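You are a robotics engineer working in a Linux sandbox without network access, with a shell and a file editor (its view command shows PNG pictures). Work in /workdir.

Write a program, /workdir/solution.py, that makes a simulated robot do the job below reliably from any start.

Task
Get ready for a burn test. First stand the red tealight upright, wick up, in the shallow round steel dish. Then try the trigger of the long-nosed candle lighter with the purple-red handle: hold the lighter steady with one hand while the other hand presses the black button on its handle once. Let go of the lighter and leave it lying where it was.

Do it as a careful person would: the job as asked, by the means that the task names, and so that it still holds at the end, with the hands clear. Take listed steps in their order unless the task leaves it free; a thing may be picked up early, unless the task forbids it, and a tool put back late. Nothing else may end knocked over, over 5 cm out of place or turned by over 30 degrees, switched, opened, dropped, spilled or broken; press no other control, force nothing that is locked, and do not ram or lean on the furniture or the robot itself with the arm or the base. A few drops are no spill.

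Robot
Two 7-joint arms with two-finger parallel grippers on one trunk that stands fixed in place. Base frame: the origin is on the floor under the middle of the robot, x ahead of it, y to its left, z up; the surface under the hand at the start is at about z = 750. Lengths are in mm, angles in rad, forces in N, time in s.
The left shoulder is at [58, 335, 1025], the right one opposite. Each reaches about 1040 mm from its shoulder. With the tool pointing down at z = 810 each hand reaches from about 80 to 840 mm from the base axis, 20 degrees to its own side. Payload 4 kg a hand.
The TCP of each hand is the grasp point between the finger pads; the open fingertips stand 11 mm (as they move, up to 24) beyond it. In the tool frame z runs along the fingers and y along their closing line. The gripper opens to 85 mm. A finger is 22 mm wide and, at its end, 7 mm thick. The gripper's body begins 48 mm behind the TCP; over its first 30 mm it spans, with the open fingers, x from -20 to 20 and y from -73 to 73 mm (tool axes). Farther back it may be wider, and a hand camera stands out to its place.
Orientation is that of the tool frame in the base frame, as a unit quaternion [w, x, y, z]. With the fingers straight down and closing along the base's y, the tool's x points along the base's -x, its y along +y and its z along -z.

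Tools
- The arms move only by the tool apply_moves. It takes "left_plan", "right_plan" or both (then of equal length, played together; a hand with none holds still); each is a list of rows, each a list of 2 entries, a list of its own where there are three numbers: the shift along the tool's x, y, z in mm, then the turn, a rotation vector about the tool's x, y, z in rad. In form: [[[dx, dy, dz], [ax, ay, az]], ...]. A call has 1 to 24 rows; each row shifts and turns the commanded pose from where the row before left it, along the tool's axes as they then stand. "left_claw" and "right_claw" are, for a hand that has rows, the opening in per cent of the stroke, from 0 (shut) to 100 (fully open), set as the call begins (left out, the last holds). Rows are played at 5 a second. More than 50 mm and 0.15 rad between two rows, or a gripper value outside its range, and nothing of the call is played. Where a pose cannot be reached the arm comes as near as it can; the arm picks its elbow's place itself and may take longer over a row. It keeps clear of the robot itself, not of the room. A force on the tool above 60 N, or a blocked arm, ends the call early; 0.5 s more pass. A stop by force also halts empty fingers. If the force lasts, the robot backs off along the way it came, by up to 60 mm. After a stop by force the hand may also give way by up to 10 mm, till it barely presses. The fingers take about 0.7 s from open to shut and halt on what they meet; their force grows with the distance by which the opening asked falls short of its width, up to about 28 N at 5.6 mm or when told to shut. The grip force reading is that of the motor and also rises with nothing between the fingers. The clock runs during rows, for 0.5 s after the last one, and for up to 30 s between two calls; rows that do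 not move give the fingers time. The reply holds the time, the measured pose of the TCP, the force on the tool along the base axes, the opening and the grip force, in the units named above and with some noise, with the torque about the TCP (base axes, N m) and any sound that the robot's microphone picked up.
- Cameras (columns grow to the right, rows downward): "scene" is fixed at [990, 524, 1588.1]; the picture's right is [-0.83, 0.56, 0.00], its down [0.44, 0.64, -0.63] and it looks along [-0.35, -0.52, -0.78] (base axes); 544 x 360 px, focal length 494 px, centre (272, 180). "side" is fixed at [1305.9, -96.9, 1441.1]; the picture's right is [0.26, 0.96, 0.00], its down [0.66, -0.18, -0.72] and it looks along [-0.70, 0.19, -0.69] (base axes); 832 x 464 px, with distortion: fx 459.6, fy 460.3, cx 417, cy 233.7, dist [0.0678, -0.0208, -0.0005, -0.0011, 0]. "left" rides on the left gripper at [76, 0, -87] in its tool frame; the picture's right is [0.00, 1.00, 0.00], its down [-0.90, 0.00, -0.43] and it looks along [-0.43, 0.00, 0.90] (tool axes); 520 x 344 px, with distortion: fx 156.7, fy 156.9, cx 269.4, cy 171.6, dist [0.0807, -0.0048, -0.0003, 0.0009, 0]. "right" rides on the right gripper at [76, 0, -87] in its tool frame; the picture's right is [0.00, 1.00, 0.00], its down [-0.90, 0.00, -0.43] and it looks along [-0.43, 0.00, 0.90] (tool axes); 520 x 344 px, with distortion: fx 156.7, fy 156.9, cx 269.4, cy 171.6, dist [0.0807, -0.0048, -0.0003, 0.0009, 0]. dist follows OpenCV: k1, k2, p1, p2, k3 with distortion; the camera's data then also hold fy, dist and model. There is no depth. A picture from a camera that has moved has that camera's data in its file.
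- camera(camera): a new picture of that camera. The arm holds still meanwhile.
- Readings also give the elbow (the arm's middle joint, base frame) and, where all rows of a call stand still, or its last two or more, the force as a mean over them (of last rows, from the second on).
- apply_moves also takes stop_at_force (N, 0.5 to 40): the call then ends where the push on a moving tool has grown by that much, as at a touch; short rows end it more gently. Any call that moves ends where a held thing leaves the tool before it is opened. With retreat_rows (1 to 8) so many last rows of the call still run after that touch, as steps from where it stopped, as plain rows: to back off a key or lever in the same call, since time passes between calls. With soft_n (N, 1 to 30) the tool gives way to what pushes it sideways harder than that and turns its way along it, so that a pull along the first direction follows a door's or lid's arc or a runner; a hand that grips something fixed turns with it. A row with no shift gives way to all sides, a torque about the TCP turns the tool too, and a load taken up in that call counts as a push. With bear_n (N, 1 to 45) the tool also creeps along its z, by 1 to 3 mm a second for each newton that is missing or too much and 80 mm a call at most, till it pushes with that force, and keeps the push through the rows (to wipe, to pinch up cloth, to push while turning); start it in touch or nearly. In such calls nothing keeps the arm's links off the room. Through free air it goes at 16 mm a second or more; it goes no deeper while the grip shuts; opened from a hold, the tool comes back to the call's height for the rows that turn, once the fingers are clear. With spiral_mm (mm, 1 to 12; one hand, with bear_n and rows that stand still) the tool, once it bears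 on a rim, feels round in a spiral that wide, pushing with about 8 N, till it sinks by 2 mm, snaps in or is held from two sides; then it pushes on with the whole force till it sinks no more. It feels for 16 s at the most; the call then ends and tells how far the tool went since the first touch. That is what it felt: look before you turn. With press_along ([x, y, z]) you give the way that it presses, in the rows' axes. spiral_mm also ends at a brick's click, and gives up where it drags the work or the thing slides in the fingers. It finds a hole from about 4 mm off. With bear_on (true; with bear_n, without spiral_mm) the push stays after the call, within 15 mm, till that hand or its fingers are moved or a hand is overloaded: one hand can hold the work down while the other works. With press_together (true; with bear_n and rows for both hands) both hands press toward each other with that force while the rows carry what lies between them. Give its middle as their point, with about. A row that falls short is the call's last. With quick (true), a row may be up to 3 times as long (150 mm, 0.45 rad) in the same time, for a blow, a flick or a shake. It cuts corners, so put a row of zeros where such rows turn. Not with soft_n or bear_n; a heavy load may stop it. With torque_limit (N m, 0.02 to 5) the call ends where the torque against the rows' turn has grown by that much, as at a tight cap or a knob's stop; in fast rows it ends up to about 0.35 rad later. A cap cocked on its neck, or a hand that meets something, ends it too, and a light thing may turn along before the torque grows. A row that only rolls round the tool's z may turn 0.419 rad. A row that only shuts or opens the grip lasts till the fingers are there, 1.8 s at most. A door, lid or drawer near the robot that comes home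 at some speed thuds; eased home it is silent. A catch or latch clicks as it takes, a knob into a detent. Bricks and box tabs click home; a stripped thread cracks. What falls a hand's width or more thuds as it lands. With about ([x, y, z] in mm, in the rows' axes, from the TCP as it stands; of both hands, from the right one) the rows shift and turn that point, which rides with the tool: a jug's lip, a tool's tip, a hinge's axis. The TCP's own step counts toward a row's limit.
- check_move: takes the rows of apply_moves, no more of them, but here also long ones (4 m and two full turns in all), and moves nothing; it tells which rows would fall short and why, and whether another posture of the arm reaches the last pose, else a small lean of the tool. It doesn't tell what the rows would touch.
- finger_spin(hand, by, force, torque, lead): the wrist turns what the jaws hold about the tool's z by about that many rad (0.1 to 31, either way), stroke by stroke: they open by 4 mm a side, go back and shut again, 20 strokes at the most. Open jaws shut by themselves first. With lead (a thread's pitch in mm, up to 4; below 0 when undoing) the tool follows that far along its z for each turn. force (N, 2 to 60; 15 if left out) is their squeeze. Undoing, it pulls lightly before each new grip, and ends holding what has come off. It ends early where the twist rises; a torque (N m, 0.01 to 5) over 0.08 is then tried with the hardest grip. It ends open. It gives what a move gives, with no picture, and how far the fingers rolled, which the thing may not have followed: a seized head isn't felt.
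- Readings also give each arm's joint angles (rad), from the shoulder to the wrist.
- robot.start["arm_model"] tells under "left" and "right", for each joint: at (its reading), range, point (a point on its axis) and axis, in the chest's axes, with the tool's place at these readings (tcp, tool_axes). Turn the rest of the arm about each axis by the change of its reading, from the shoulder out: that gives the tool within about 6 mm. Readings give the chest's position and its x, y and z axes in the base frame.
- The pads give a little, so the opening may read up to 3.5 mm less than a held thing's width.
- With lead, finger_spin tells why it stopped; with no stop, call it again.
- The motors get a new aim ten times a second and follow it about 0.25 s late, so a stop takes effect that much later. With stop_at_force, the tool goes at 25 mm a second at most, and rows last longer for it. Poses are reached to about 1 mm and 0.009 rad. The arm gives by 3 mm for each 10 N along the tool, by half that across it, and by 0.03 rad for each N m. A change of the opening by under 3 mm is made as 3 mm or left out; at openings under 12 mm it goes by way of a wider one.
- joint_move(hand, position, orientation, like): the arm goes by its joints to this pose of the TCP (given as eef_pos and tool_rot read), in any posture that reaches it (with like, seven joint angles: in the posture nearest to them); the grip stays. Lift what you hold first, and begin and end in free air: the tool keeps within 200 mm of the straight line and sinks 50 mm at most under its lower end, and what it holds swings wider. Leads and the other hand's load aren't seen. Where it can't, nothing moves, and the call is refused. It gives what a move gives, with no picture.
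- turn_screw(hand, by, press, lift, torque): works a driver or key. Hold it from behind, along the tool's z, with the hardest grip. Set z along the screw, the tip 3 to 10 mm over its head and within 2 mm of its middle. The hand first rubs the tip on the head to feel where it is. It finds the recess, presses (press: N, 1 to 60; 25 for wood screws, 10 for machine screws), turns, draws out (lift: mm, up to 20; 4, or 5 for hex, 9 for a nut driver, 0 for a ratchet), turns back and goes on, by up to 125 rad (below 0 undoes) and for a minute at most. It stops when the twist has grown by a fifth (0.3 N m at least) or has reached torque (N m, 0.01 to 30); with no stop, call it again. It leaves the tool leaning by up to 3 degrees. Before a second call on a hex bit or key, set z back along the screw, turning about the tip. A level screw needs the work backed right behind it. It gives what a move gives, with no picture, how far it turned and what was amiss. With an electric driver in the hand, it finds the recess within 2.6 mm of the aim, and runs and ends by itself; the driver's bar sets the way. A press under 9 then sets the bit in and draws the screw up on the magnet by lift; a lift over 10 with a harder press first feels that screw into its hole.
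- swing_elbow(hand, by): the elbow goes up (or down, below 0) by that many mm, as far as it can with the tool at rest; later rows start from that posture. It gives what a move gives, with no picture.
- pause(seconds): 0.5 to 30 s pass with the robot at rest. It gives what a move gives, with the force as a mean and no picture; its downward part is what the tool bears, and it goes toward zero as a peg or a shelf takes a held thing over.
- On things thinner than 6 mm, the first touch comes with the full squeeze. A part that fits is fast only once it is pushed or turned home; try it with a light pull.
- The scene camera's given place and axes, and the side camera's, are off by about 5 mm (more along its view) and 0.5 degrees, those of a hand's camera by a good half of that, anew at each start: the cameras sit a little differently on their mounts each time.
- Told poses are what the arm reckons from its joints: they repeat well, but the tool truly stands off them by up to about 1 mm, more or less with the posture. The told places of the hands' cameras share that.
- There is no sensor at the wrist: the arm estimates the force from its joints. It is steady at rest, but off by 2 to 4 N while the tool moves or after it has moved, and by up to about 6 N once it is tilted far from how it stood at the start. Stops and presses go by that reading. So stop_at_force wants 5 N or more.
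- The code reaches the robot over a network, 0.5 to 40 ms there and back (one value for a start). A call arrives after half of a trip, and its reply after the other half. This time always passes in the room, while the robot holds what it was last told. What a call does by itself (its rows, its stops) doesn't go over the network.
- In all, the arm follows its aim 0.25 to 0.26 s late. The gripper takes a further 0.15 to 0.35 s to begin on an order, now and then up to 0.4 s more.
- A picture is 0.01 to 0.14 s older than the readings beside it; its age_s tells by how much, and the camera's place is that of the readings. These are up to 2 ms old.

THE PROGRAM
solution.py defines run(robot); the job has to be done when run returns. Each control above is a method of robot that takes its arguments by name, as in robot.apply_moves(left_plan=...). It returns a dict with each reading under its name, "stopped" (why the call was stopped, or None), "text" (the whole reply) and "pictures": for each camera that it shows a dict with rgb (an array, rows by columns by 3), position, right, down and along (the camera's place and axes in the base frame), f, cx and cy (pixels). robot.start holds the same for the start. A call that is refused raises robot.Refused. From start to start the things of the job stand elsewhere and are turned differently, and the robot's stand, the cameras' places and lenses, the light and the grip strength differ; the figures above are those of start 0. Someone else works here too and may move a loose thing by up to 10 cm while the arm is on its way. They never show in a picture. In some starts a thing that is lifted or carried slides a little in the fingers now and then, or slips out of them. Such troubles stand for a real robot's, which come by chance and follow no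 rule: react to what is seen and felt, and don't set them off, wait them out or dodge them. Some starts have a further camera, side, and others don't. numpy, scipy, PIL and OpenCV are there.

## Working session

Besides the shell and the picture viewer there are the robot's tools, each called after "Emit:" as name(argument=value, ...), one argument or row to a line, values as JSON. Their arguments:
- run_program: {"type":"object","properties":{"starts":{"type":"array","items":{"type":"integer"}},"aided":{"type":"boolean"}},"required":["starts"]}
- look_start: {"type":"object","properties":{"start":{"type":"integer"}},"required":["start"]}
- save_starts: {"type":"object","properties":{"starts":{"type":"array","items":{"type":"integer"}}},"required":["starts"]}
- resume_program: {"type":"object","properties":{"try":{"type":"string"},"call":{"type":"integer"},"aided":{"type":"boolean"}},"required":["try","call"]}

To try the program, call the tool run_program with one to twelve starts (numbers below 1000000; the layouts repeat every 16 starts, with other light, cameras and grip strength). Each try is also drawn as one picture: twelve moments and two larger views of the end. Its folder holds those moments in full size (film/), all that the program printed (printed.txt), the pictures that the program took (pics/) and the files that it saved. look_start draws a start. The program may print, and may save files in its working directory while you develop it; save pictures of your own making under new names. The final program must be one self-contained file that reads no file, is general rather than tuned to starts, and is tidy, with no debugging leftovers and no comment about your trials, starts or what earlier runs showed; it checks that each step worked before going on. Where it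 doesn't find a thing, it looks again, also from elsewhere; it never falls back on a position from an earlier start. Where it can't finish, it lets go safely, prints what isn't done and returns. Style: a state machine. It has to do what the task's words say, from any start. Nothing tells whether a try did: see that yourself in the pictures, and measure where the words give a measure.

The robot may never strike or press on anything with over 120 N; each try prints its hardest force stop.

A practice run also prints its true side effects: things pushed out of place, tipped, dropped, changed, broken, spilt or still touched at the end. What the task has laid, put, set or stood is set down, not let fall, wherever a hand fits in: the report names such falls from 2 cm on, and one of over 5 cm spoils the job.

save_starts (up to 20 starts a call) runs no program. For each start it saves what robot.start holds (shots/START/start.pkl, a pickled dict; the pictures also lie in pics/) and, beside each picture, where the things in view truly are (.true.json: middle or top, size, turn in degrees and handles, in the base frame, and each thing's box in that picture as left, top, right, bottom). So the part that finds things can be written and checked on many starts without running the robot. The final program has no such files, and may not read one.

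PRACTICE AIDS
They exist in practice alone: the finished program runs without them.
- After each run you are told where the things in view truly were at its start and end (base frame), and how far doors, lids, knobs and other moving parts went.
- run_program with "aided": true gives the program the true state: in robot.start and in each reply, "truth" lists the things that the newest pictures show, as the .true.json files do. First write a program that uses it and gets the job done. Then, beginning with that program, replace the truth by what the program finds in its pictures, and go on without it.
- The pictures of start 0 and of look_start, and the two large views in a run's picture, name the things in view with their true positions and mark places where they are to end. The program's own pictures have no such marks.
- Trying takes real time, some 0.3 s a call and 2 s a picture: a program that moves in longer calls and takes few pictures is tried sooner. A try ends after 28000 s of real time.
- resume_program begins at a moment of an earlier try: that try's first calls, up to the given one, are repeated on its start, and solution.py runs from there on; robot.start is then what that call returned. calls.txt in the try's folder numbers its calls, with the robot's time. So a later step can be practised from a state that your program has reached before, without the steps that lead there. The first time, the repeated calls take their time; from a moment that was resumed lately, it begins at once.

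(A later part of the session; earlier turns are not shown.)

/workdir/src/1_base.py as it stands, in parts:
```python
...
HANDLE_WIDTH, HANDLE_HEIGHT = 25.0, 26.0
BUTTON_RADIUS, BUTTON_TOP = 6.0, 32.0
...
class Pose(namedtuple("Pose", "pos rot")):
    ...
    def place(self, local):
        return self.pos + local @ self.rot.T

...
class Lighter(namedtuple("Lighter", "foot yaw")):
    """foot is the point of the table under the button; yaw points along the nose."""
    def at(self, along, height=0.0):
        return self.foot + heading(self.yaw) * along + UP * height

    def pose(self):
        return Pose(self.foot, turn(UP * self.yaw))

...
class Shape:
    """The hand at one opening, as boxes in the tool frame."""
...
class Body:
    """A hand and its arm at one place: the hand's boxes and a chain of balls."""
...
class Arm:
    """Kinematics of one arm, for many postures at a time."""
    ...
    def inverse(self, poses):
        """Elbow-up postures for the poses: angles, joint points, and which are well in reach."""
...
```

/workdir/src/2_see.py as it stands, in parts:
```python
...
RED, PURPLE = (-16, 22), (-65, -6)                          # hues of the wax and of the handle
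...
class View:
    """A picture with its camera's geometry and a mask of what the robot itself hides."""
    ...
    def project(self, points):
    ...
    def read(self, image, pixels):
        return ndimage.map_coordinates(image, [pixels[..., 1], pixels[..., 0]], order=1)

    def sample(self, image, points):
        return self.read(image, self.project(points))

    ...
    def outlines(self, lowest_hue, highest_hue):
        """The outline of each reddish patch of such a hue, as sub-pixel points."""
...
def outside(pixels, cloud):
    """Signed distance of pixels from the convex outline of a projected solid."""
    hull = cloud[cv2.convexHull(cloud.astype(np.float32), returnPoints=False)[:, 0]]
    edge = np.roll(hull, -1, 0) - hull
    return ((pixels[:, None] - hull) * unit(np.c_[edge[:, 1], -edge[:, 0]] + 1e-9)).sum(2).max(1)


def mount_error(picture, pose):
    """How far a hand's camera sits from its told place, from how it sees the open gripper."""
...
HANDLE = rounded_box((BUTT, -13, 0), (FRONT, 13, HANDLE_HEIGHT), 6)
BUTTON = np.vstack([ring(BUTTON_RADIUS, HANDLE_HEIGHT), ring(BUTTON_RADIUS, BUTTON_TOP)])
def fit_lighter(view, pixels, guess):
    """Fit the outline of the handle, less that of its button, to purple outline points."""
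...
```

Emit:
run_program(
  starts=[0,8],
  aided=true,
)

```text
start 0: the program ran to its end; ended at 188 s after 81 calls; force stops 0; side effects: none; picture: runs/005_start0/film.png
truly, at the start (base frame, mm): tealight middle [642.0, 292.0, 757.0], turned 74.0 degrees; burn dish top [918.0, -72.0, 754.0], turned -161.0 degrees; candle lighter middle [573.0, 142.0, 763.0], turned 92.0 degrees; lighter button middle [574.0, 125.0, 779.0], slid to -0.0 (shut 0.0, open 3.0); spent tealight cup middle [780.0, 204.0, 757.0], turned -90.0 degrees; steel test dish middle [918.0, -72.0, 757.0], turned -161.0 degrees
truly, at the end (base frame, mm): tealight middle [917.0, -72.0, 761.0], turned 87.0 degrees; burn dish top [918.0, -72.0, 754.0], turned -161.0 degrees; candle lighter middle [574.0, 141.0, 763.0], turned 91.0 degrees; lighter button middle [574.0, 125.0, 779.0], slid to -0.0 (shut 0.0, open 3.0); spent tealight cup middle [780.0, 204.0, 757.0], turned -90.0 degrees; open box left side flap middle [837.0, 347.0, 755.0], turned to 7.0 degrees (shut 90.0, open 0.0); third blank locking flap middle [855.0, -345.0, 755.0], turned to -0.0 degrees (shut 90.0, open 0.0); bottom blank locking flap middle [851.0, -345.0, 751.0], turned to -0.0 degrees (shut 90.0, open 0.0); second blank locking flap middle [853.0, -341.0, 753.0], turned to -0.0 degrees (shut 90.0, open 0.0); top blank locking flap middle [857.0, -343.0, 757.0], turned to -0.0 degrees (shut 90.0, open 0.0); open box left corner flap middle [868.0, 231.0, 786.0], turned to 2.0 degrees (shut 90.0, open 0.0); bottom blank rim fold middle [887.0, -344.0, 751.0], turned to -0.0 degrees (shut 90.0, open 0.0); top blank rim fold middle [893.0, -343.0, 757.0], turned to -0.0 degrees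 (shut 90.0, open 0.0)
truly, parts that move: lighter button slides from 0 (shut) to 3 (open) mm: -0 at the start, -0 to 3 on the way, -0 at the end; open box left corner flap turns from 90 (shut) to 0 (open) degrees: 2 at the start, 2 to 2 on the way, 2 at the end; open box left side flap turns from 90 (shut) to 0 (open) degrees: 7 at the start, 7 to 7 on the way, 7 at the end; second blank locking flap turns from 90 (shut) to 0 (open) degrees: -0 at the start, -0 to -0 on the way, -0 at the end; bottom blank locking flap turns from 90 (shut) to 0 (open) degrees: -0 at the start, -0 to -0 on the way, -0 at the end; top blank locking flap turns from 90 (shut) to 0 (open) degrees: -0 at the start, -0 to -0 on the way, -0 at the end; third blank locking flap turns from 90 (shut) to 0 (open) degrees: -0 at the start, -0 to -0 on the way, -0 at the end; bottom blank rim fold turns from 90 (shut) to 0 (open) degrees: -0 at the start, -0 to -0 on the way, -0 at the end
CARRY_TEALIGHT: the right hand was stopped: stopped in row 16 (right hand): the held thing left the tool; the commanded pose is now the measured one
Done.

start 8: the program ran to its end; ended at 481 s after 203 calls; force stops 0; side effects: none; picture: runs/005_start8/film.png
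truly, at the start (base frame, mm): tealight middle [610.0, 149.0, 757.0], turned -33.0 degrees; burn dish top [635.0, 29.0, 754.0], turned 167.0 degrees; candle lighter middle [800.0, -125.0, 763.0], turned -153.0 degrees; lighter button middle [814.0, -117.0, 779.0], slid to -0.0 (shut 0.0, open 3.0); steel test dish middle [635.0, 29.0, 757.0], turned 167.0 degrees; spent tealight cup middle [830.0, 144.0, 757.0], turned -90.0 degrees
truly, at the end (base frame, mm): tealight middle [635.0, 28.0, 761.0], turned -41.0 degrees; burn dish top [635.0, 29.0, 754.0], turned 167.0 degrees; candle lighter middle [725.0, -189.0, 763.0], turned -82.0 degrees; lighter button middle [722.0, -172.0, 779.0], slid to -0.0 (shut 0.0, open 3.0); open box left side flap middle [887.0, 346.0, 755.0], turned to 7.0 degrees (shut 90.0, open 0.0); bottom blank locking flap middle [901.0, -345.0, 751.0], turned to -0.0 degrees (shut 90.0, open 0.0); second blank locking flap middle [903.0, -341.0, 753.0], turned to -0.0 degrees (shut 90.0, open 0.0); third blank locking flap middle [905.0, -345.0, 755.0], turned to -0.0 degrees (shut 90.0, open 0.0); top blank locking flap middle [907.0, -343.0, 757.0], turned to -0.0 degrees (shut 90.0, open 0.0); steel test dish middle [635.0, 29.0, 757.0], turned 167.0 degrees; spent tealight cup middle [830.0, 144.0, 757.0], turned -90.0 degrees; open box left corner flap middle [918.0, 230.0, 786.0], turned to 2.0 degrees (shut 90.0, open 0.0)
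truly, parts that move: lighter button slides from 0 (shut) to 3 (open) mm: -0 at the start, -0 to 3 on the way, -0 at the end; open box left side flap turns from 90 (shut) to 0 (open) degrees: 7 at the start, 7 to 7 on the way, 7 at the end; open box left corner flap turns from 90 (shut) to 0 (open) degrees: 2 at the start, 2 to 2 on the way, 2 at the end; bottom blank locking flap turns from 90 (shut) to 0 (open) degrees: -0 at the start, -0 to -0 on the way, -0 at the end; second blank locking flap turns from 90 (shut) to 0 (open) degrees: -0 at the start, -0 to -0 on the way, -0 at the end; third blank locking flap turns from 90 (shut) to 0 (open) degrees: -0 at the start, -0 to -0 on the way, -0 at the end; top blank locking flap turns from 90 (shut) to 0 (open) degrees: -0 at the start, -0 to -0 on the way, -0 at the end; open box back wall turns from 90 (shut) to 0 (open) degrees: 0 at the start, 0 to 0 on the way, 0 at the end
GRIP_LIGHTER: the lighter is not where it was seen
GRIP_LIGHTER: the lighter is not where it was seen
GRIP_LIGHTER: the lighter is not where it was seen
GRIP_LIGHTER: the lighter is not where it was seen
GRIP_LIGHTER: the lighter is not where it was seen
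GRIP_LIGHTER: the lighter is not where it was seen
GRIP_LIGHTER: the lighter is not where it was seen
GRIP_LIGHTER: the lighter is not where it was seen
GRIP_LIGHTER: the lighter is not where it was seen
GRIP_LIGHTER: the lighter is not where it was seen
Not done: the lighter is not back in its place
```

```bash
cd /workdir && cut -c1-230 runs/005_start0/log.txt | sed 's/ q \[[^]]*\]//' ; grep -v '^   ' runs/005_start8/log.txt | head -70 | cut -c1-200
```

```text
PARK
   mv 6.2 l 22 {} [513.9, 248.2, 1021.6] F [-0.3, -0.4, 0.2] op 85.3   
   mv 11.1 l 22 {} [559.5, 370.6, 1019.6] F [2.34, -1.42, -0.42] op 85.3   
   mv 16.4 r 23 {} [546.4, -195.1, 983.6] F [-0.6, 1.4, -1.6] op 85.3   
   mv 21.5 r 23 {} [559.7, -370.2, 1020.2] F [1.25, 1.22, -1.49] op 85.3   
  => SURVEY 0.6s  TNone DNone LNone   
SURVEY
   cam scene
   cam right
   cam left
   cam side
  => REACH_TEALIGHT 0.6s  T[-3.12 -0.7 ] D[ 2. -5.] L[-3.9  -0.81] -0.4   
REACH_TEALIGHT
   mv 23.8 r 1 {'right_claw': 68.23529411764706} [559.7, -370.1, 1020.1] F [1.38, 1.28, -1.48] op 58.4   
   mv 28.4 r 19 {} [644.1, -212.6, 963.2] F [0.4, -0.1, -1.6] op 58.4   
   mv 32.7 r 19 {} [676.3, 18.1, 904.3] F [0.4, 0.1, -1.8] op 58.4   
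   mv 37.1 r 19 {} [602.6, 265.4, 850.7] F [0.31, 0.55, -2.36] op 58.4   
   cam right
  => GRIP_TEALIGHT 0.9s  T[ 0.39 -1.19] D[ 2. -5.] L[-3.9  -0.81] -0.4 ('right', array([0.58, 0.7 , 0.  , 0.  ]))  
GRIP_TEALIGHT
   mv 41.7 r 20 {'stop_at_force': 8.0} [637.0, 288.4, 778.8] F [0.11, 0.99, -1.87] op 58.4   
   cam right
   mv 42.9 r 3 {'stop_at_force': 8.0} [638.0, 287.7, 777.0] F [0.21, 1.54, -1.62] op 58.4   
   mv 44.0 r 1 {'right_claw': 30.58823529411765} [638.0, 287.7, 777.1] F [0.56, 2.17, -1.13] op 36.8   
  => CARRY_TEALIGHT 0.1s  T[-0.29  0.1 ] D[ 2. -5.] L[-3.9  -0.81] -0.4   
CARRY_TEALIGHT
   mv 48.2 r 16 {} [750.3, 105.4, 817.8] F [0.8, 0.5, -2.7] op 26.5 stopped in row 16 (right hand): the held thing left the tool; the commanded pose is now the measured one  
  !!  Setback('the right hand was stopped: stopped in row 16 (right hand): the held thing left the tool; the commanded pose is now the measured one')  T[-112.29  184.1 ] D[ 2. -5.] L[-3.9  -0.81] -0.4
RECOVER
   mv 49.5 r 1 {'right_claw': 63.52941176470588} [750.2, 105.5, 817.7] F [0.83, 0.52, -2.75] op 54.4   
   mv 52.0 r 10 {} [714.6, 88.8, 893.8] F [1.25, 0.51, -2.43] op 54.4   
PARK
   mv 57.9 r 22 {} [683.9, -224.1, 969.3] F [1.2, 0.8, -1.8] op 54.4   
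   mv 62.6 r 21 {} [559.5, -369.2, 1020.2] F [0.27, 1.03, -1.76] op 54.4   
  => SURVEY 0.8s  T[-112.29  184.1 ] D[ 2. -5.] L[-3.9  -0.81] -0.4   
  => SURVEY 0.8s  T[-112.29  184.1 ] D[ 2. -5.] L[-3.9  -0.81] -0.4   
SURVEY
   cam scene
   cam right
   cam left
   cam side
  => REACH_TEALIGHT 0.6s  T[ 2.48 -4.76] D[ 2. -5.] L[-3.92 -1.03] -0.2   
REACH_TEALIGHT
   mv 69.5 r 24 {} [649.1, -232.9, 963.2] F [-0.2, 0.7, -1.3] op 54.4   
   mv 74.6 r 23 {} [708.9, -75.5, 890.0] F [0.6, 0.2, -1.4] op 54.4   
   mv 79.8 r 23 {} [714.2, 111.3, 854.8] F [1.99, 0.39, -1.37] op 54.4   
   cam right
  => GRIP_TEALIGHT 0.9s  T[ 0.06 -1.09] D[ 2. -5.] L[-3.92 -1.03] -0.2 ('right', array([-0.19,  0.7 ,  0.  ,  0.  ]))  
GRIP_TEALIGHT
   mv 84.3 r 20 {'stop_at_force': 8.0} [749.0, 107.9, 777.6] F [1.22, 0.61, -0.43] op 54.0   
   cam right
   mv 85.5 r 3 {'stop_at_force': 8.0} [749.0, 107.9, 777.8] F [1.18, 0.56, -0.44] op 54.4   
   mv 86.7 r 1 {'right_claw': 30.58823529411765} [749.0, 108.0, 777.9] F [1.16, 0.58, -0.37] op 36.8   
  => CARRY_TEALIGHT 0.1s  T[-0.02 -0.97] D[ 2. -5.] L[-3.92 -1.03] -0.2   
CARRY_TEALIGHT
   mv 91.6 r 21 {} [870.7, -93.2, 817.7] F [1.1, 0.68, -1.34] op 36.8   
   cam right
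  => STAND_TEALIGHT 0.3s  T[-122.02  197.03] D[-2. -1.] L[-3.92 -1.03] -0.2 ('right', array([0.29, 0.7 , 0.  , 0.  ]))  
STAND_TEALIGHT
   mv 93.2 r 5 {} [910.0, -74.7, 817.1] F [0.62, 0.51, -1.83] op 36.8   
   mv 94.3 r 3 {} [909.9, -74.6, 796.7] F [1.09, 0.87, -1.95] op 36.8   
   mv 97.4 r 13 {'stop_at_force': 6} [910.9, -74.1, 781.5] F [0.06, 0.49, -0.71] op 36.8   
   mv 98.7 r 1 {'right_claw': 63.52941176470588} [910.9, -74.2, 780.9] F [0.86, 0.22, -1.12] op 54.8   
   mv 101.2 r 10 {} [873.5, -85.4, 857.3] F [0.63, 0.7, -2.02] op 54.8   
  => CHECK_TEALIGHT 0.0s  T[-1. -1.] D[-2. -1.] L[-3.92 -1.03] -0.2   
CHECK_TEALIGHT
   cam right
   mv 106.6 r 22 {} [732.8, -290.3, 969.1] F [1.1, 0.7, -1.8] op 54.8   
   mv 111.3 r 21 {} [560.9, -370.6, 1019.7] F [1.6, 1.3, -2.26] op 54.8   
  => REACH_LIGHTER 0.4s  T[-0.02 -0.55] D[-2. -1.] L[-3.92 -1.03] -0.2   
REACH_LIGHTER
   mv 113.3 r 1 {'right_claw': 56.470588235294116} [560.9, -370.6, 1019.5] F [1.79, 1.15, -2.28] op 48.7   
   mv 118.8 r 23 {} [604.1, -190.7, 949.3] F [0.0, 1.1, -2.1] op 48.7   
   mv 123.9 r 23 {} [572.9, 9.0, 855.1] F [-0.62, 0.62, -2.22] op 48.7   
   cam right
  => GRIP_LIGHTER 1.3s  T[-0.02 -0.55] D[-2. -1.] L[-0.19 -0.32] -0.3 ('right', array([  0.  ,   0.72,   0.  , -68.  ]))  None
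GRIP_LIGHTER
   mv 128.5 r 20 {'stop_at_force': 8.0} [575.5, 49.0, 778.8] F [-0.73, -0.01, -1.04] op 48.7   
   cam right
   mv 129.8 r 3 {'stop_at_force': 8.0} [574.9, 49.5, 778.8] F [-0.39, 0.65, -1.83] op 48.7   
   mv 131.1 r 1 {'right_claw': 15.294117647058824} [575.0, 49.5, 778.9] F [-0.27, 0.43, -1.84] op 23.9   
  => REACH_BUTTON 0.1s  T[-0.02 -0.55] D[-2. -1.] L[-0.51 -0.73] 0.3   
REACH_BUTTON
   mv 133.3 l 1 {'left_claw': 0.0} [559.4, 370.3, 1019.7] F [1.81, 0.11, -0.65] op 0.0   
   mv 138.6 l 22 {} [593.1, 219.8, 963.7] F [1.8, 1.0, 0.4] op 0.0   
   mv 143.3 l 21 {} [581.8, 130.5, 896.2] F [1.39, -0.35, -0.16] op 0.0   
   cam left
  => PRESS_BUTTON 0.9s  T[-0.02 -0.55] D[-2. -1.] L[ 0.41 -0.17] 0.3 ('right', array([  0.  ,   0.72,   0.  , -68.  ])) ('left', array([-2.48,  0.15,  0.  ,  0.  ])) 
PRESS_BUTTON
   mv 147.9 l 20 {'stop_at_force': 8.0} [575.1, 125.3, 814.7] F [0.0, -0.87, 1.39] op 0.0   
   mv 149.0 l 3 {} [575.1, 125.3, 814.9] F [0.02, -0.88, 1.46] op 0.0   
   mv 150.2 l 3 {} [575.0, 125.4, 812.7] F [0.49, -1.14, 1.49] op 0.0   
   mv 151.3 l 3 {} [575.3, 125.1, 810.4] F [0.86, -1.4, 1.18] op 0.0   
   mv 152.4 l 3 {} [575.3, 125.0, 807.8] F [1.35, -1.57, 0.97] op 0.0   
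   mv 153.5 l 3 {} [575.4, 125.0, 806.6] F [1.34, -1.31, 2.82] op 0.0   
   mv 154.6 l 3 {} [575.7, 125.1, 805.9] F [0.04, -0.65, 7.49] op 0.0   ('btn', 0.4)
   mv 155.7 l 3 {} [575.7, 124.9, 805.0] F [-0.29, -0.65, 10.36] op 0.0   ('btn', 1.2)
   mv 156.9 l 3 {} [575.9, 124.7, 804.4] F [-0.92, -0.29, 12.5] op 0.0   ('btn', 1.8)
   mv 158.0 l 3 {} [576.1, 124.9, 803.6] F [-2.14, 0.05, 15.65] op 0.0  click ('btn', 2.5)
   mv 159.1 l 3 {} [576.3, 124.8, 803.1] F [-3.28, 0.71, 18.88] op 0.0   ('btn', 3.0)
   mv 160.2 l 3 {} [576.4, 124.5, 802.9] F [-4.59, 1.35, 22.95] op 0.0   ('btn', 3.0)
   mv 161.3 l 3 {} [576.5, 124.4, 802.8] F [-4.67, 1.25, 27.4] op 0.0   ('btn', 3.0)
   mv 163.3 l 7 {} [575.3, 125.6, 821.2] F [0.91, -0.92, -0.55] op 0.0   
   mv 165.6 l 9 {} [582.0, 131.0, 895.7] F [0.97, -1.2, -0.18] op 0.0   
   mv 170.8 l 22 {} [576.7, 216.5, 963.1] F [1.3, -0.1, 0.2] op 0.0   
   mv 175.8 l 22 {} [560.7, 369.7, 1020.7] F [1.44, -0.44, -0.45] op 0.0   
  => RELEASE_LIGHTER 0.4s  T[-0.02 -0.55] D[-2. -1.] L[ 0.41 -0.17] 0.3   
RELEASE_LIGHTER
   mv 176.9 r 1 {'right_claw': 48.23529411764706} [574.9, 49.5, 778.9] F [-0.62, 1.83, -1.55] op 41.2   
   mv 179.4 r 10 {} [576.2, 9.5, 854.6] F [-0.78, 0.97, -2.29] op 41.2   
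  => PARK 0.0s  T[-0.02 -0.55] D[-2. -1.] L[ 0.41 -0.17] 0.3   
PARK
   mv 184.0 r 16 {} [586.1, -189.2, 913.7] F [-1.1, 0.8, -2.2] op 40.7   
   mv 187.7 r 16 {} [560.5, -370.7, 1019.1] F [-0.53, 0.66, -1.9] op 40.7   
  => SURVEY 0.9s  T[-0.02 -0.55] D[-2. -1.] L[ 0.41 -0.17] 0.3   
SURVEY
   cam scene
   cam right
   cam left
   cam side
  => DONE 0.6s  T[ 0.1  -4.05] D[ 2. -5.] L[-3.19 -0.75] -0.3   
PARK
  => SURVEY 0.7s  TNone DNone LNone   
SURVEY
  => REACH_TEALIGHT 0.7s  T[-5.44 -2.3 ] D[-3. -1.] L[-4.01 -1.77] 2.0   
REACH_TEALIGHT
  => GRIP_TEALIGHT 0.9s  T[-0.37 -0.58] D[-3. -1.] L[-4.01 -1.77] 2.0 ('left', array([-0.33,  0.  ,  0.  ,  0.  ]))  
GRIP_TEALIGHT
  => CARRY_TEALIGHT 0.1s  T[-0.56 -0.84] D[-3. -1.] L[-4.01 -1.77] 2.0   
CARRY_TEALIGHT
  => STAND_TEALIGHT 0.3s  T[-22.56 121.16] D[-1. -1.] L[-4.01 -1.77] 2.0 ('left', array([-0.49,  0.  ,  0.  ,  0.  ]))  
STAND_TEALIGHT
  => CHECK_TEALIGHT 0.0s  T[-1.  0.] D[-1. -1.] L[-4.01 -1.77] 2.0   
CHECK_TEALIGHT
  => REACH_LIGHTER 0.4s  T[-0.11 -0.3 ] D[-1. -1.] L[-4.01 -1.77] 2.0   
REACH_LIGHTER
  => GRIP_LIGHTER 1.9s  T[-0.11 -0.3 ] D[-1. -1.] L[-0.08 -1.45] 2.1 ('right', array([  3.14,   0.36,   0.  , -25.  ]))  Lighter(foot=array([ 721.29, -174.46,  750.  ]), yaw=np.float64(-1.435369581186
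GRIP_LIGHTER
  => SHIFT_LIGHTER 0.1s  T[-0.11 -0.3 ] D[-1. -1.] L[-0.16 -0.32] -0.4   
SHIFT_LIGHTER
  => PARK 0.3s  T[-0.11 -0.3 ] D[-1. -1.] L[ 0.29 -2.46] -0.2   
PARK
  => SURVEY 1.1s  T[-0.11 -0.3 ] D[-1. -1.] L[ 0.29 -2.46] -0.2   
SURVEY
  => REACH_LIGHTER 0.6s  T[-6.66 -3.85] D[-3. -1.] L[-3.76 -2.31] 0.1   
REACH_LIGHTER
  => GRIP_LIGHTER 1.0s  T[-6.66 -3.85] D[-3. -1.] L[ 0.5  -0.62] 0.2 ('left', array([  0.  ,   0.72,   0.  , -68.  ]))  None
GRIP_LIGHTER
  => REACH_BUTTON 0.1s  T[-6.66 -3.85] D[-3. -1.] L[ 0.51 -0.45] 0.4   
REACH_BUTTON
  => PRESS_BUTTON 0.7s  T[-6.66 -3.85] D[-3. -1.] L[-0.38 -1.17] 0.4 ('left', array([  0.  ,   0.72,   0.  , -68.  ])) ('right', array([0.59, 0.3 , 0.  , 0.  ])) 
PRESS_BUTTON
  => RELEASE_LIGHTER 0.3s  T[-6.66 -3.85] D[-3. -1.] L[-0.38 -1.17] 0.4   
RELEASE_LIGHTER
  => PARK 0.0s  T[-6.66 -3.85] D[-3. -1.] L[-0.38 -1.17] 0.4   
PARK
  => SURVEY 0.8s  T[-6.66 -3.85] D[-3. -1.] L[-0.38 -1.17] 0.4   
SURVEY
  => REACH_LIGHTER 0.6s  T[-6.7  -3.88] D[-3. -1.] L[-4.04 -2.12] 0.6   
REACH_LIGHTER
  => GRIP_LIGHTER 0.8s  T[-6.7  -3.88] D[-3. -1.] L[ 1.14 -1.36] 0.7 ('right', array([  3.14,   0.36,   0.  , -25.  ]))  Lighter(foot=array([ 813.84, -117.32,  750.  ]), yaw=np.float64(-2.642391156228
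GRIP_LIGHTER
  !!  Setback('the lighter is not where it was seen')  T[-6.7  -3.88] D[-3. -1.] L[ 1.14 -1.36] 0.7
RECOVER
PARK
  => SURVEY 0.9s  T[-6.7  -3.88] D[-3. -1.] L[ 1.14 -1.36] 0.7   
  => SURVEY 0.9s  T[-6.7  -3.88] D[-3. -1.] L[ 1.14 -1.36] 0.7   
SURVEY
  => REACH_LIGHTER 0.6s  T[-6.74 -3.9 ] D[-3. -1.] L[-4.07 -2.14] 0.6   
REACH_LIGHTER
  => GRIP_LIGHTER 0.8s  T[-6.74 -3.9 ] D[-3. -1.] L[ 1.02 -1.1 ] 0.7 ('right', array([  3.14,   0.36,   0.  , -25.  ]))  Lighter(foot=array([ 813.84, -117.32,  750.  ]), yaw=np.float64(-2.642391156228
GRIP_LIGHTER
  !!  Setback('the lighter is not where it was seen')  T[-6.74 -3.9 ] D[-3. -1.] L[ 1.02 -1.1 ] 0.7
RECOVER
PARK
  => SURVEY 0.9s  T[-6.74 -3.9 ] D[-3. -1.] L[ 1.02 -1.1 ] 0.7   
  => SURVEY 0.9s  T[-6.74 -3.9 ] D[-3. -1.] L[ 1.02 -1.1 ] 0.7   
SURVEY
  => REACH_LIGHTER 0.6s  T[-6.67 -3.89] D[-3. -1.] L[-4.07 -2.26] 0.6   
REACH_LIGHTER
  => GRIP_LIGHTER 0.8s  T[-6.67 -3.89] D[-3. -1.] L[ 1.37 -1.08] 0.9 ('right', array([  3.14,   0.36,   0.  , -25.  ]))  Lighter(foot=array([ 813.84, -117.32,  750.  ]), yaw=np.float64(-2.642391156228
GRIP_LIGHTER
  !!  Setback('the lighter is not where it was seen')  T[-6.67 -3.89] D[-3. -1.] L[ 1.37 -1.08] 0.9
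RECOVER
PARK
  => SURVEY 0.9s  T[-6.67 -3.89] D[-3. -1.] L[ 1.37 -1.08] 0.9   
  => SURVEY 0.9s  T[-6.67 -3.89] D[-3. -1.] L[ 1.37 -1.08] 0.9   
SURVEY
  => REACH_LIGHTER 0.6s  T[-6.71 -3.91] D[-3. -1.] L[-4.12 -2.23] 0.5   
REACH_LIGHTER
  => GRIP_LIGHTER 0.8s  T[-6.71 -3.91] D[-3. -1.] L[ 1.07 -1.22] 0.8 ('right', array([  3.14,   0.36,   0.  , -25.  ]))  Lighter(foot=array([ 813.84, -117.32,  750.  ]), yaw=np.float64(-2.642391156228
```

View /workdir/runs/005_start0/film.png

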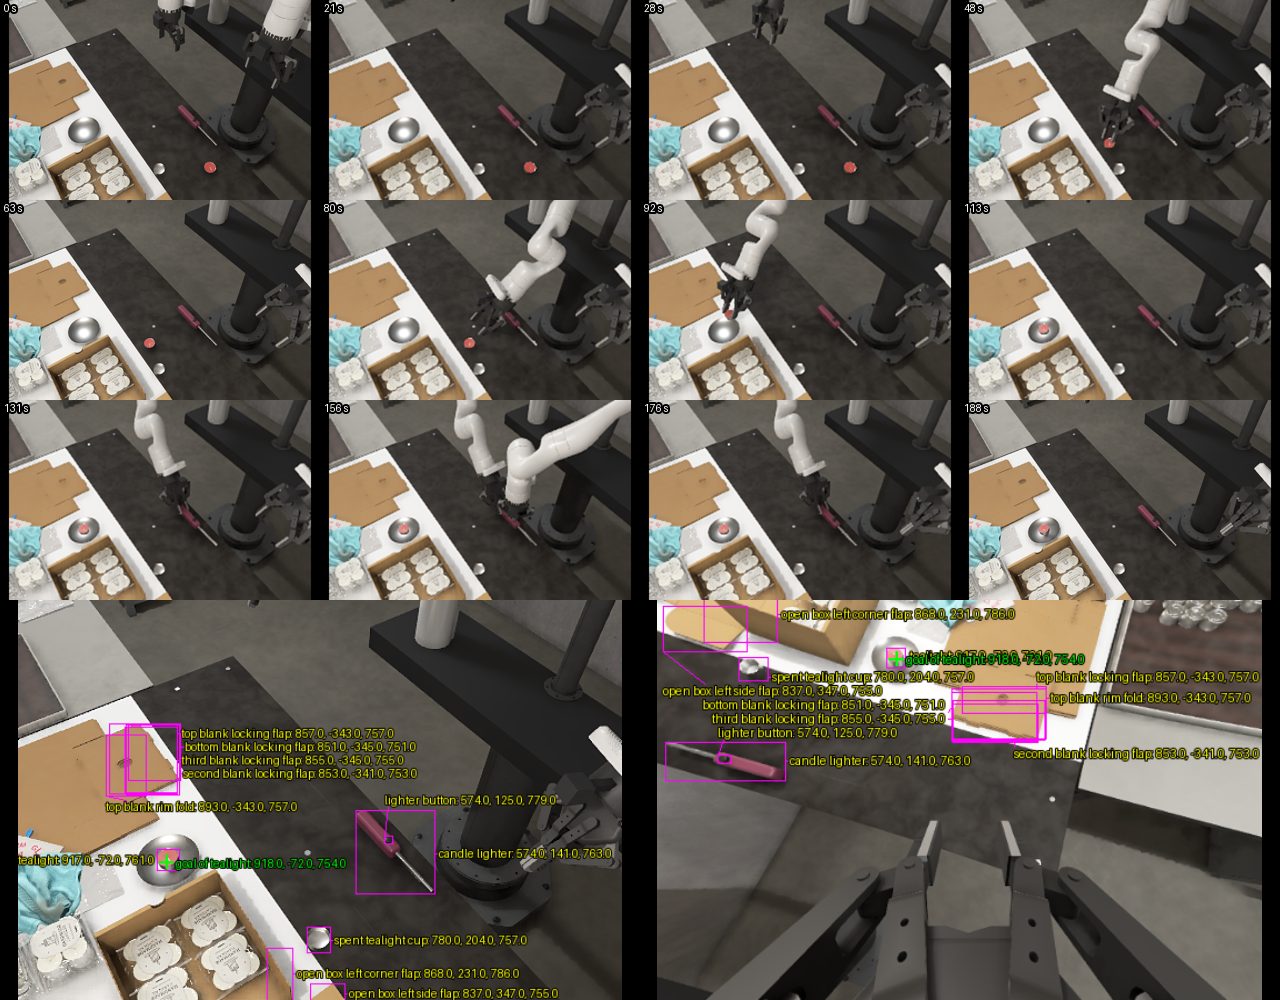

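```bash
cd /workdir && ls runs/005_start8/pics/*.png | sed 's/.*\///' | tr '\n' ' ' | cut -c1-900; cat runs/005_start8/pics/$(ls runs/005_start8/pics | grep right.json | sed -n 8p) | head -c 600
cat > pm.py <<'EOF'
import sys,numpy as np,cv2
from PIL import Image
d=sys.argv[1];ims=[]
import glob
for n in sys.argv[2:]:
    f=glob.glob(f'runs/{d}/pics/{n}*.png')[0];im=np.array(Image.open(f).convert('RGB'))
    im=cv2.resize(im,(780,516),interpolation=cv2.INTER_CUBIC);cv2.putText(im,f.split('/')[-1],(5,20),0,0.7,(255,255,0),2);ims.append(im)
if len(ims)%2: ims.append(ims[0]*0)
Image.fromarray(np.vstack([np.hstack(ims[k:k+2]) for k in range(0,len(ims),2)])).save('v/a.png')
EOF
```

```text
000_left.png 000_right.png 000_scene.png 000_side.png 009_scene.png 010_right.png 011_left.png 012_side.png 017_left.png 020_left.png 025_left.png 032_left.png 043_right.png 045_right.png 059_scene.png 060_right.png 061_left.png 062_side.png 067_left.png 070_left.png 077_right.png 106_scene.png 107_right.png 108_left.png 109_side.png 114_right.png 116_right.png 121_scene.png 122_right.png 123_left.png 124_side.png 128_right.png 130_right.png 135_scene.png 136_right.png 137_left.png 138_side.png 141_right.png 144_right.png 148_scene.png 149_right.png 150_left.png 151_side.png 154_right.png 157_right.png 161_scene.png 162_right.png 163_left.png 164_side.png 167_right.png 170_right.png 174_scene.png 175_right.png 176_left.png 177_side.png 180_right.png 182_right.png 187_scene.png 188_right.png 189_left.png 190_side.png 193_right.png 195_right.png 200_scene.png 201_right.png 202_left.png 203
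{"position": [711.3, -134.9, 974.2], "right": [0.9883, 0.1531, 0.0022], "down": [0.1523, -0.9846, 0.0857], "along": [0.0153, -0.0844, -0.9963], "f": 156.7, "cx": 269.4, "cy": 171.6, "fy": 156.9, "dist": [0.0807, -0.0048, -0.0003, 0.0009, 0], "model": "radial", "age_s": 0.033}
```

```bash
cd /workdir && python3 pm.py 005_start8 020 025 045 070 077 116
```

```text
(no output)
```

View /workdir/v/a.png

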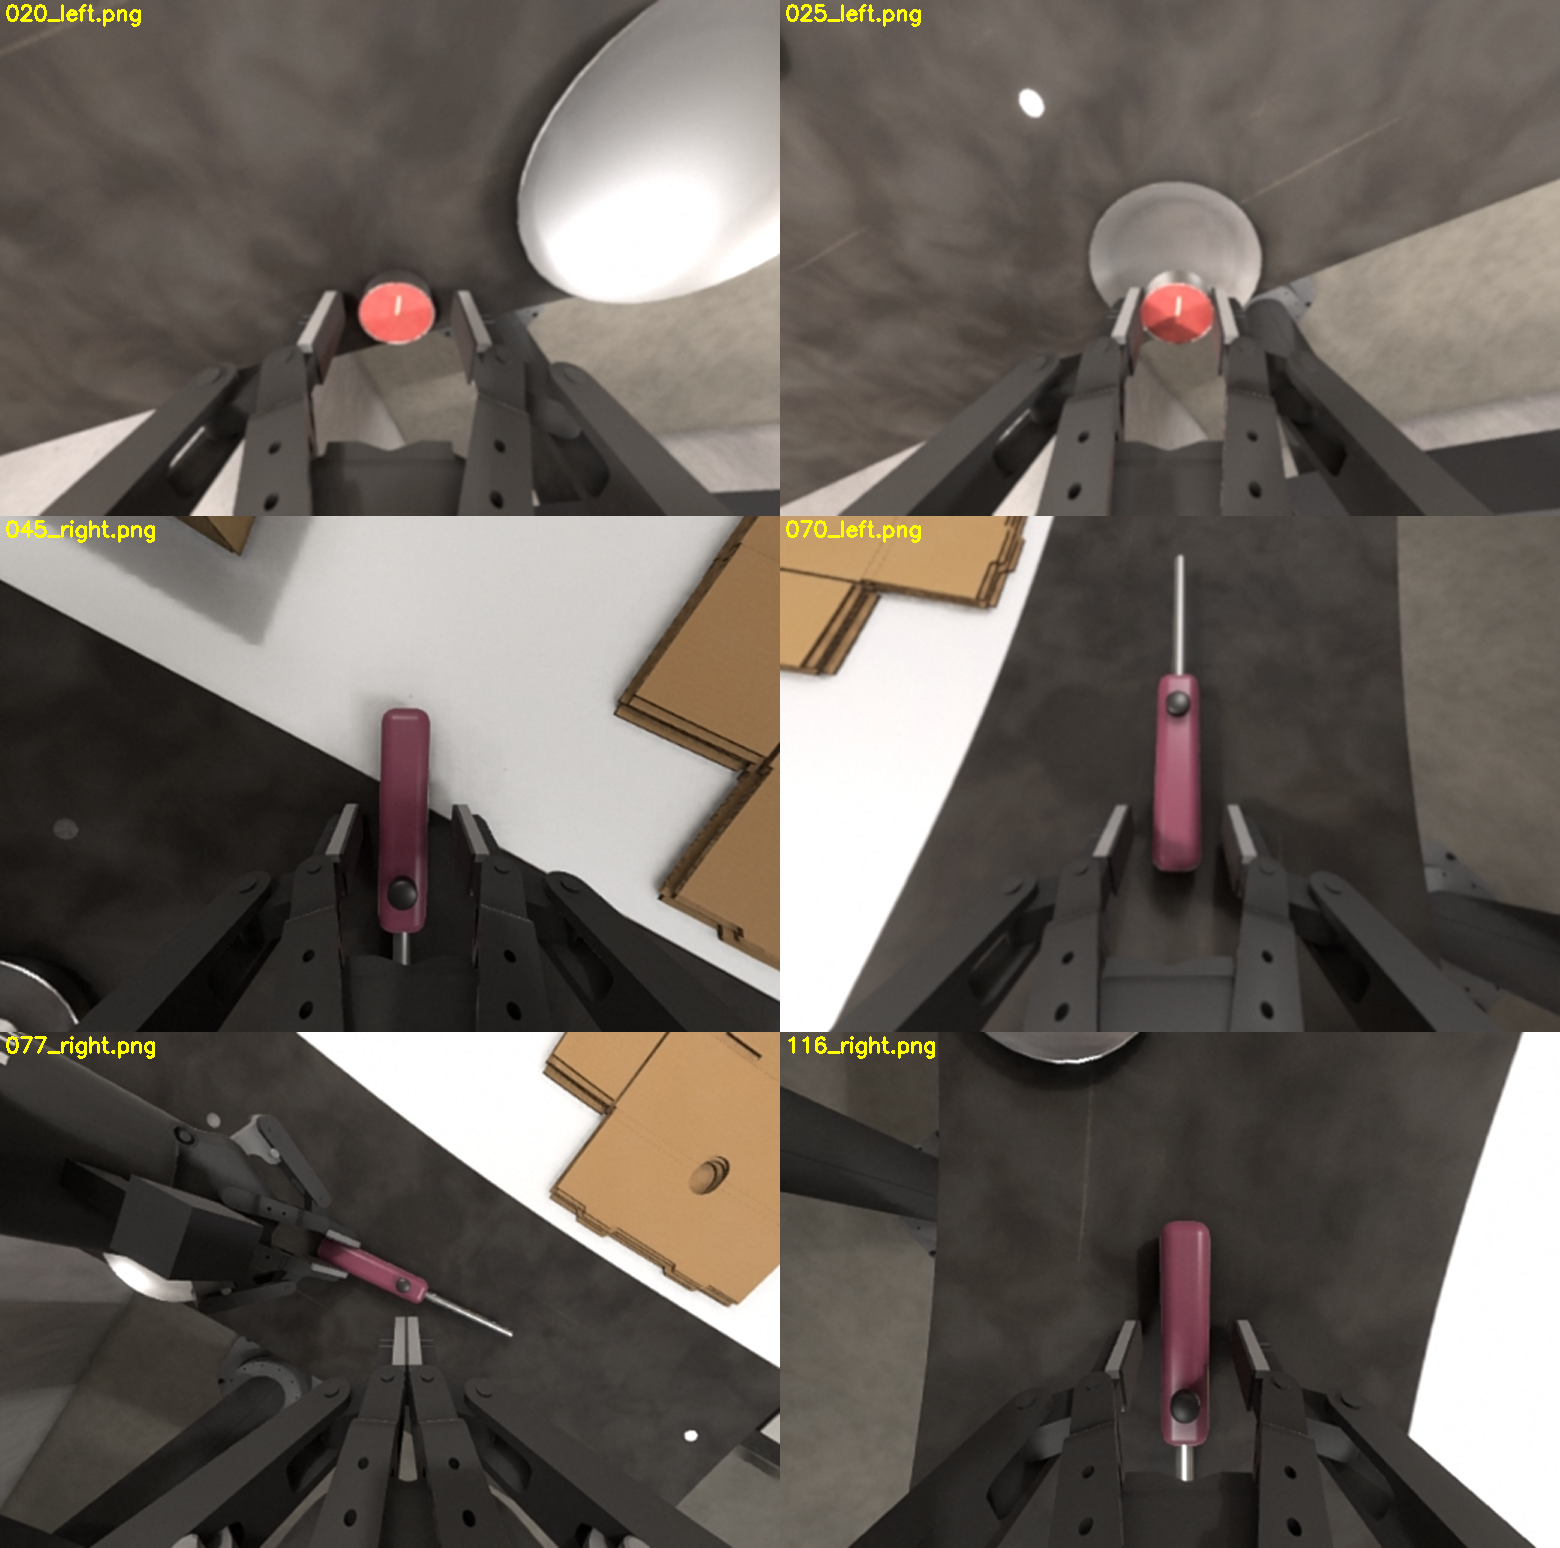

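```bash
cd /workdir && cat > rp.py <<'EOF'
exec(open('t_see.py').read().split("if __name__")[0])
import glob
from PIL import Image
np.set_printoptions(precision=2,suppress=True,linewidth=150)
CAMAX=np.array([[0,1,0],[-0.9032,0,-0.4292],[-0.4292,0,0.9032]])
def load(d,n):
    f=glob.glob(f'runs/{d}/pics/{n}*.png')[0];p=json.load(open(f[:-3]+'json'));p['rgb']=np.array(Image.open(f).convert('RGB'));return p
def toolpose(p):
    A=np.array([p['right'],p['down'],p['along']]);R=Rotation.from_matrix(A.T@CAMAX).as_matrix();return Pose(np.array(p['position'])-R@[76,0,-87],R)
S0=pickle.load(open('shots/0/start.pkl','rb'))
def view(d,n,hand,opening):
    p0=load(d,'000_'+hand);sh=mount_error(p0,toolpose(p0))[0];p=load(d,n);pose=toolpose(p)
    v=View(p,pose.rot@sh,[Body(pose,Shape(opening),Arm(hand,S0).inverse([pose])[1][0])]);v.pic=p;return v
def draw(v,fits=(),box=(150,400,60,320)):
    im=cv2.resize(v.pic['rgb'],None,fx=4,fy=4,interpolation=cv2.INTER_CUBIC)
    for px in v.outlines(-65,22):
        for p in px: cv2.circle(im,tuple(np.int32(p*4+1.5)),1,(0,255,0),-1)
    for f in fits:
        for S in (HANDLE,BUTTON): cv2.polylines(im,[cv2.convexHull(np.int32(v.project(f.pose().place(S))*4+1.5))],True,(0,255,255),1)
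    cs,_=cv2.findContours(cv2.resize(v.free,None,fx=4,fy=4).astype(np.uint8),cv2.RETR_LIST,cv2.CHAIN_APPROX_NONE)
    cv2.polylines(im,cs,True,(255,0,0),1)
    return im[box[2]*4:box[3]*4,box[0]*4:box[1]*4]
EOF
cat > t1.py <<'EOF'
exec(open('rp.py').read())
ims=[]
for n,g in (('116',Lighter(np.array([722,-172,750.]),np.radians(-82))),('045',Lighter(np.array([814,-117,750.]),np.radians(-153)))):
    v=view('005_start8',n,'right',48.5)
    pixels = np.vstack([np.empty((0, 2)), *v.outlines(*PURPLE)]);print(len(pixels))
    handle = v.project(g.pose().place(HANDLE))
    pixels = pixels[(outside(pixels, handle) < 12) & (v.read(v.free, pixels) > 0.5)];print(len(pixels))
    f=fit_lighter(v,pixels,g);print(f,v.sample(v.red,np.array([f.what.at(0, BUTTON_TOP - 2), f.what.at(12, HANDLE_HEIGHT), f.what.at(-12, HANDLE_HEIGHT)])))
    ims.append(draw(v,[f.what],(190,350,90,320)))
Image.fromarray(np.hstack(ims)).save('v/a.png')
EOF
python3 t1.py
```

```text
302
122
Sighting(what=Lighter(foot=array([ 723.87, -173.73,  750.  ]), yaw=np.float64(-1.4183063140166283)), quality=0.5491803278688525, blur=0.9474842163765891) [-0.01  0.05  0.16]
172
118
Sighting(what=Lighter(foot=array([ 812.34, -117.51,  750.  ]), yaw=np.float64(-2.644726050616687)), quality=0.5423728813559322, blur=0.9509713696536545) [-0.    0.17  0.14]
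```

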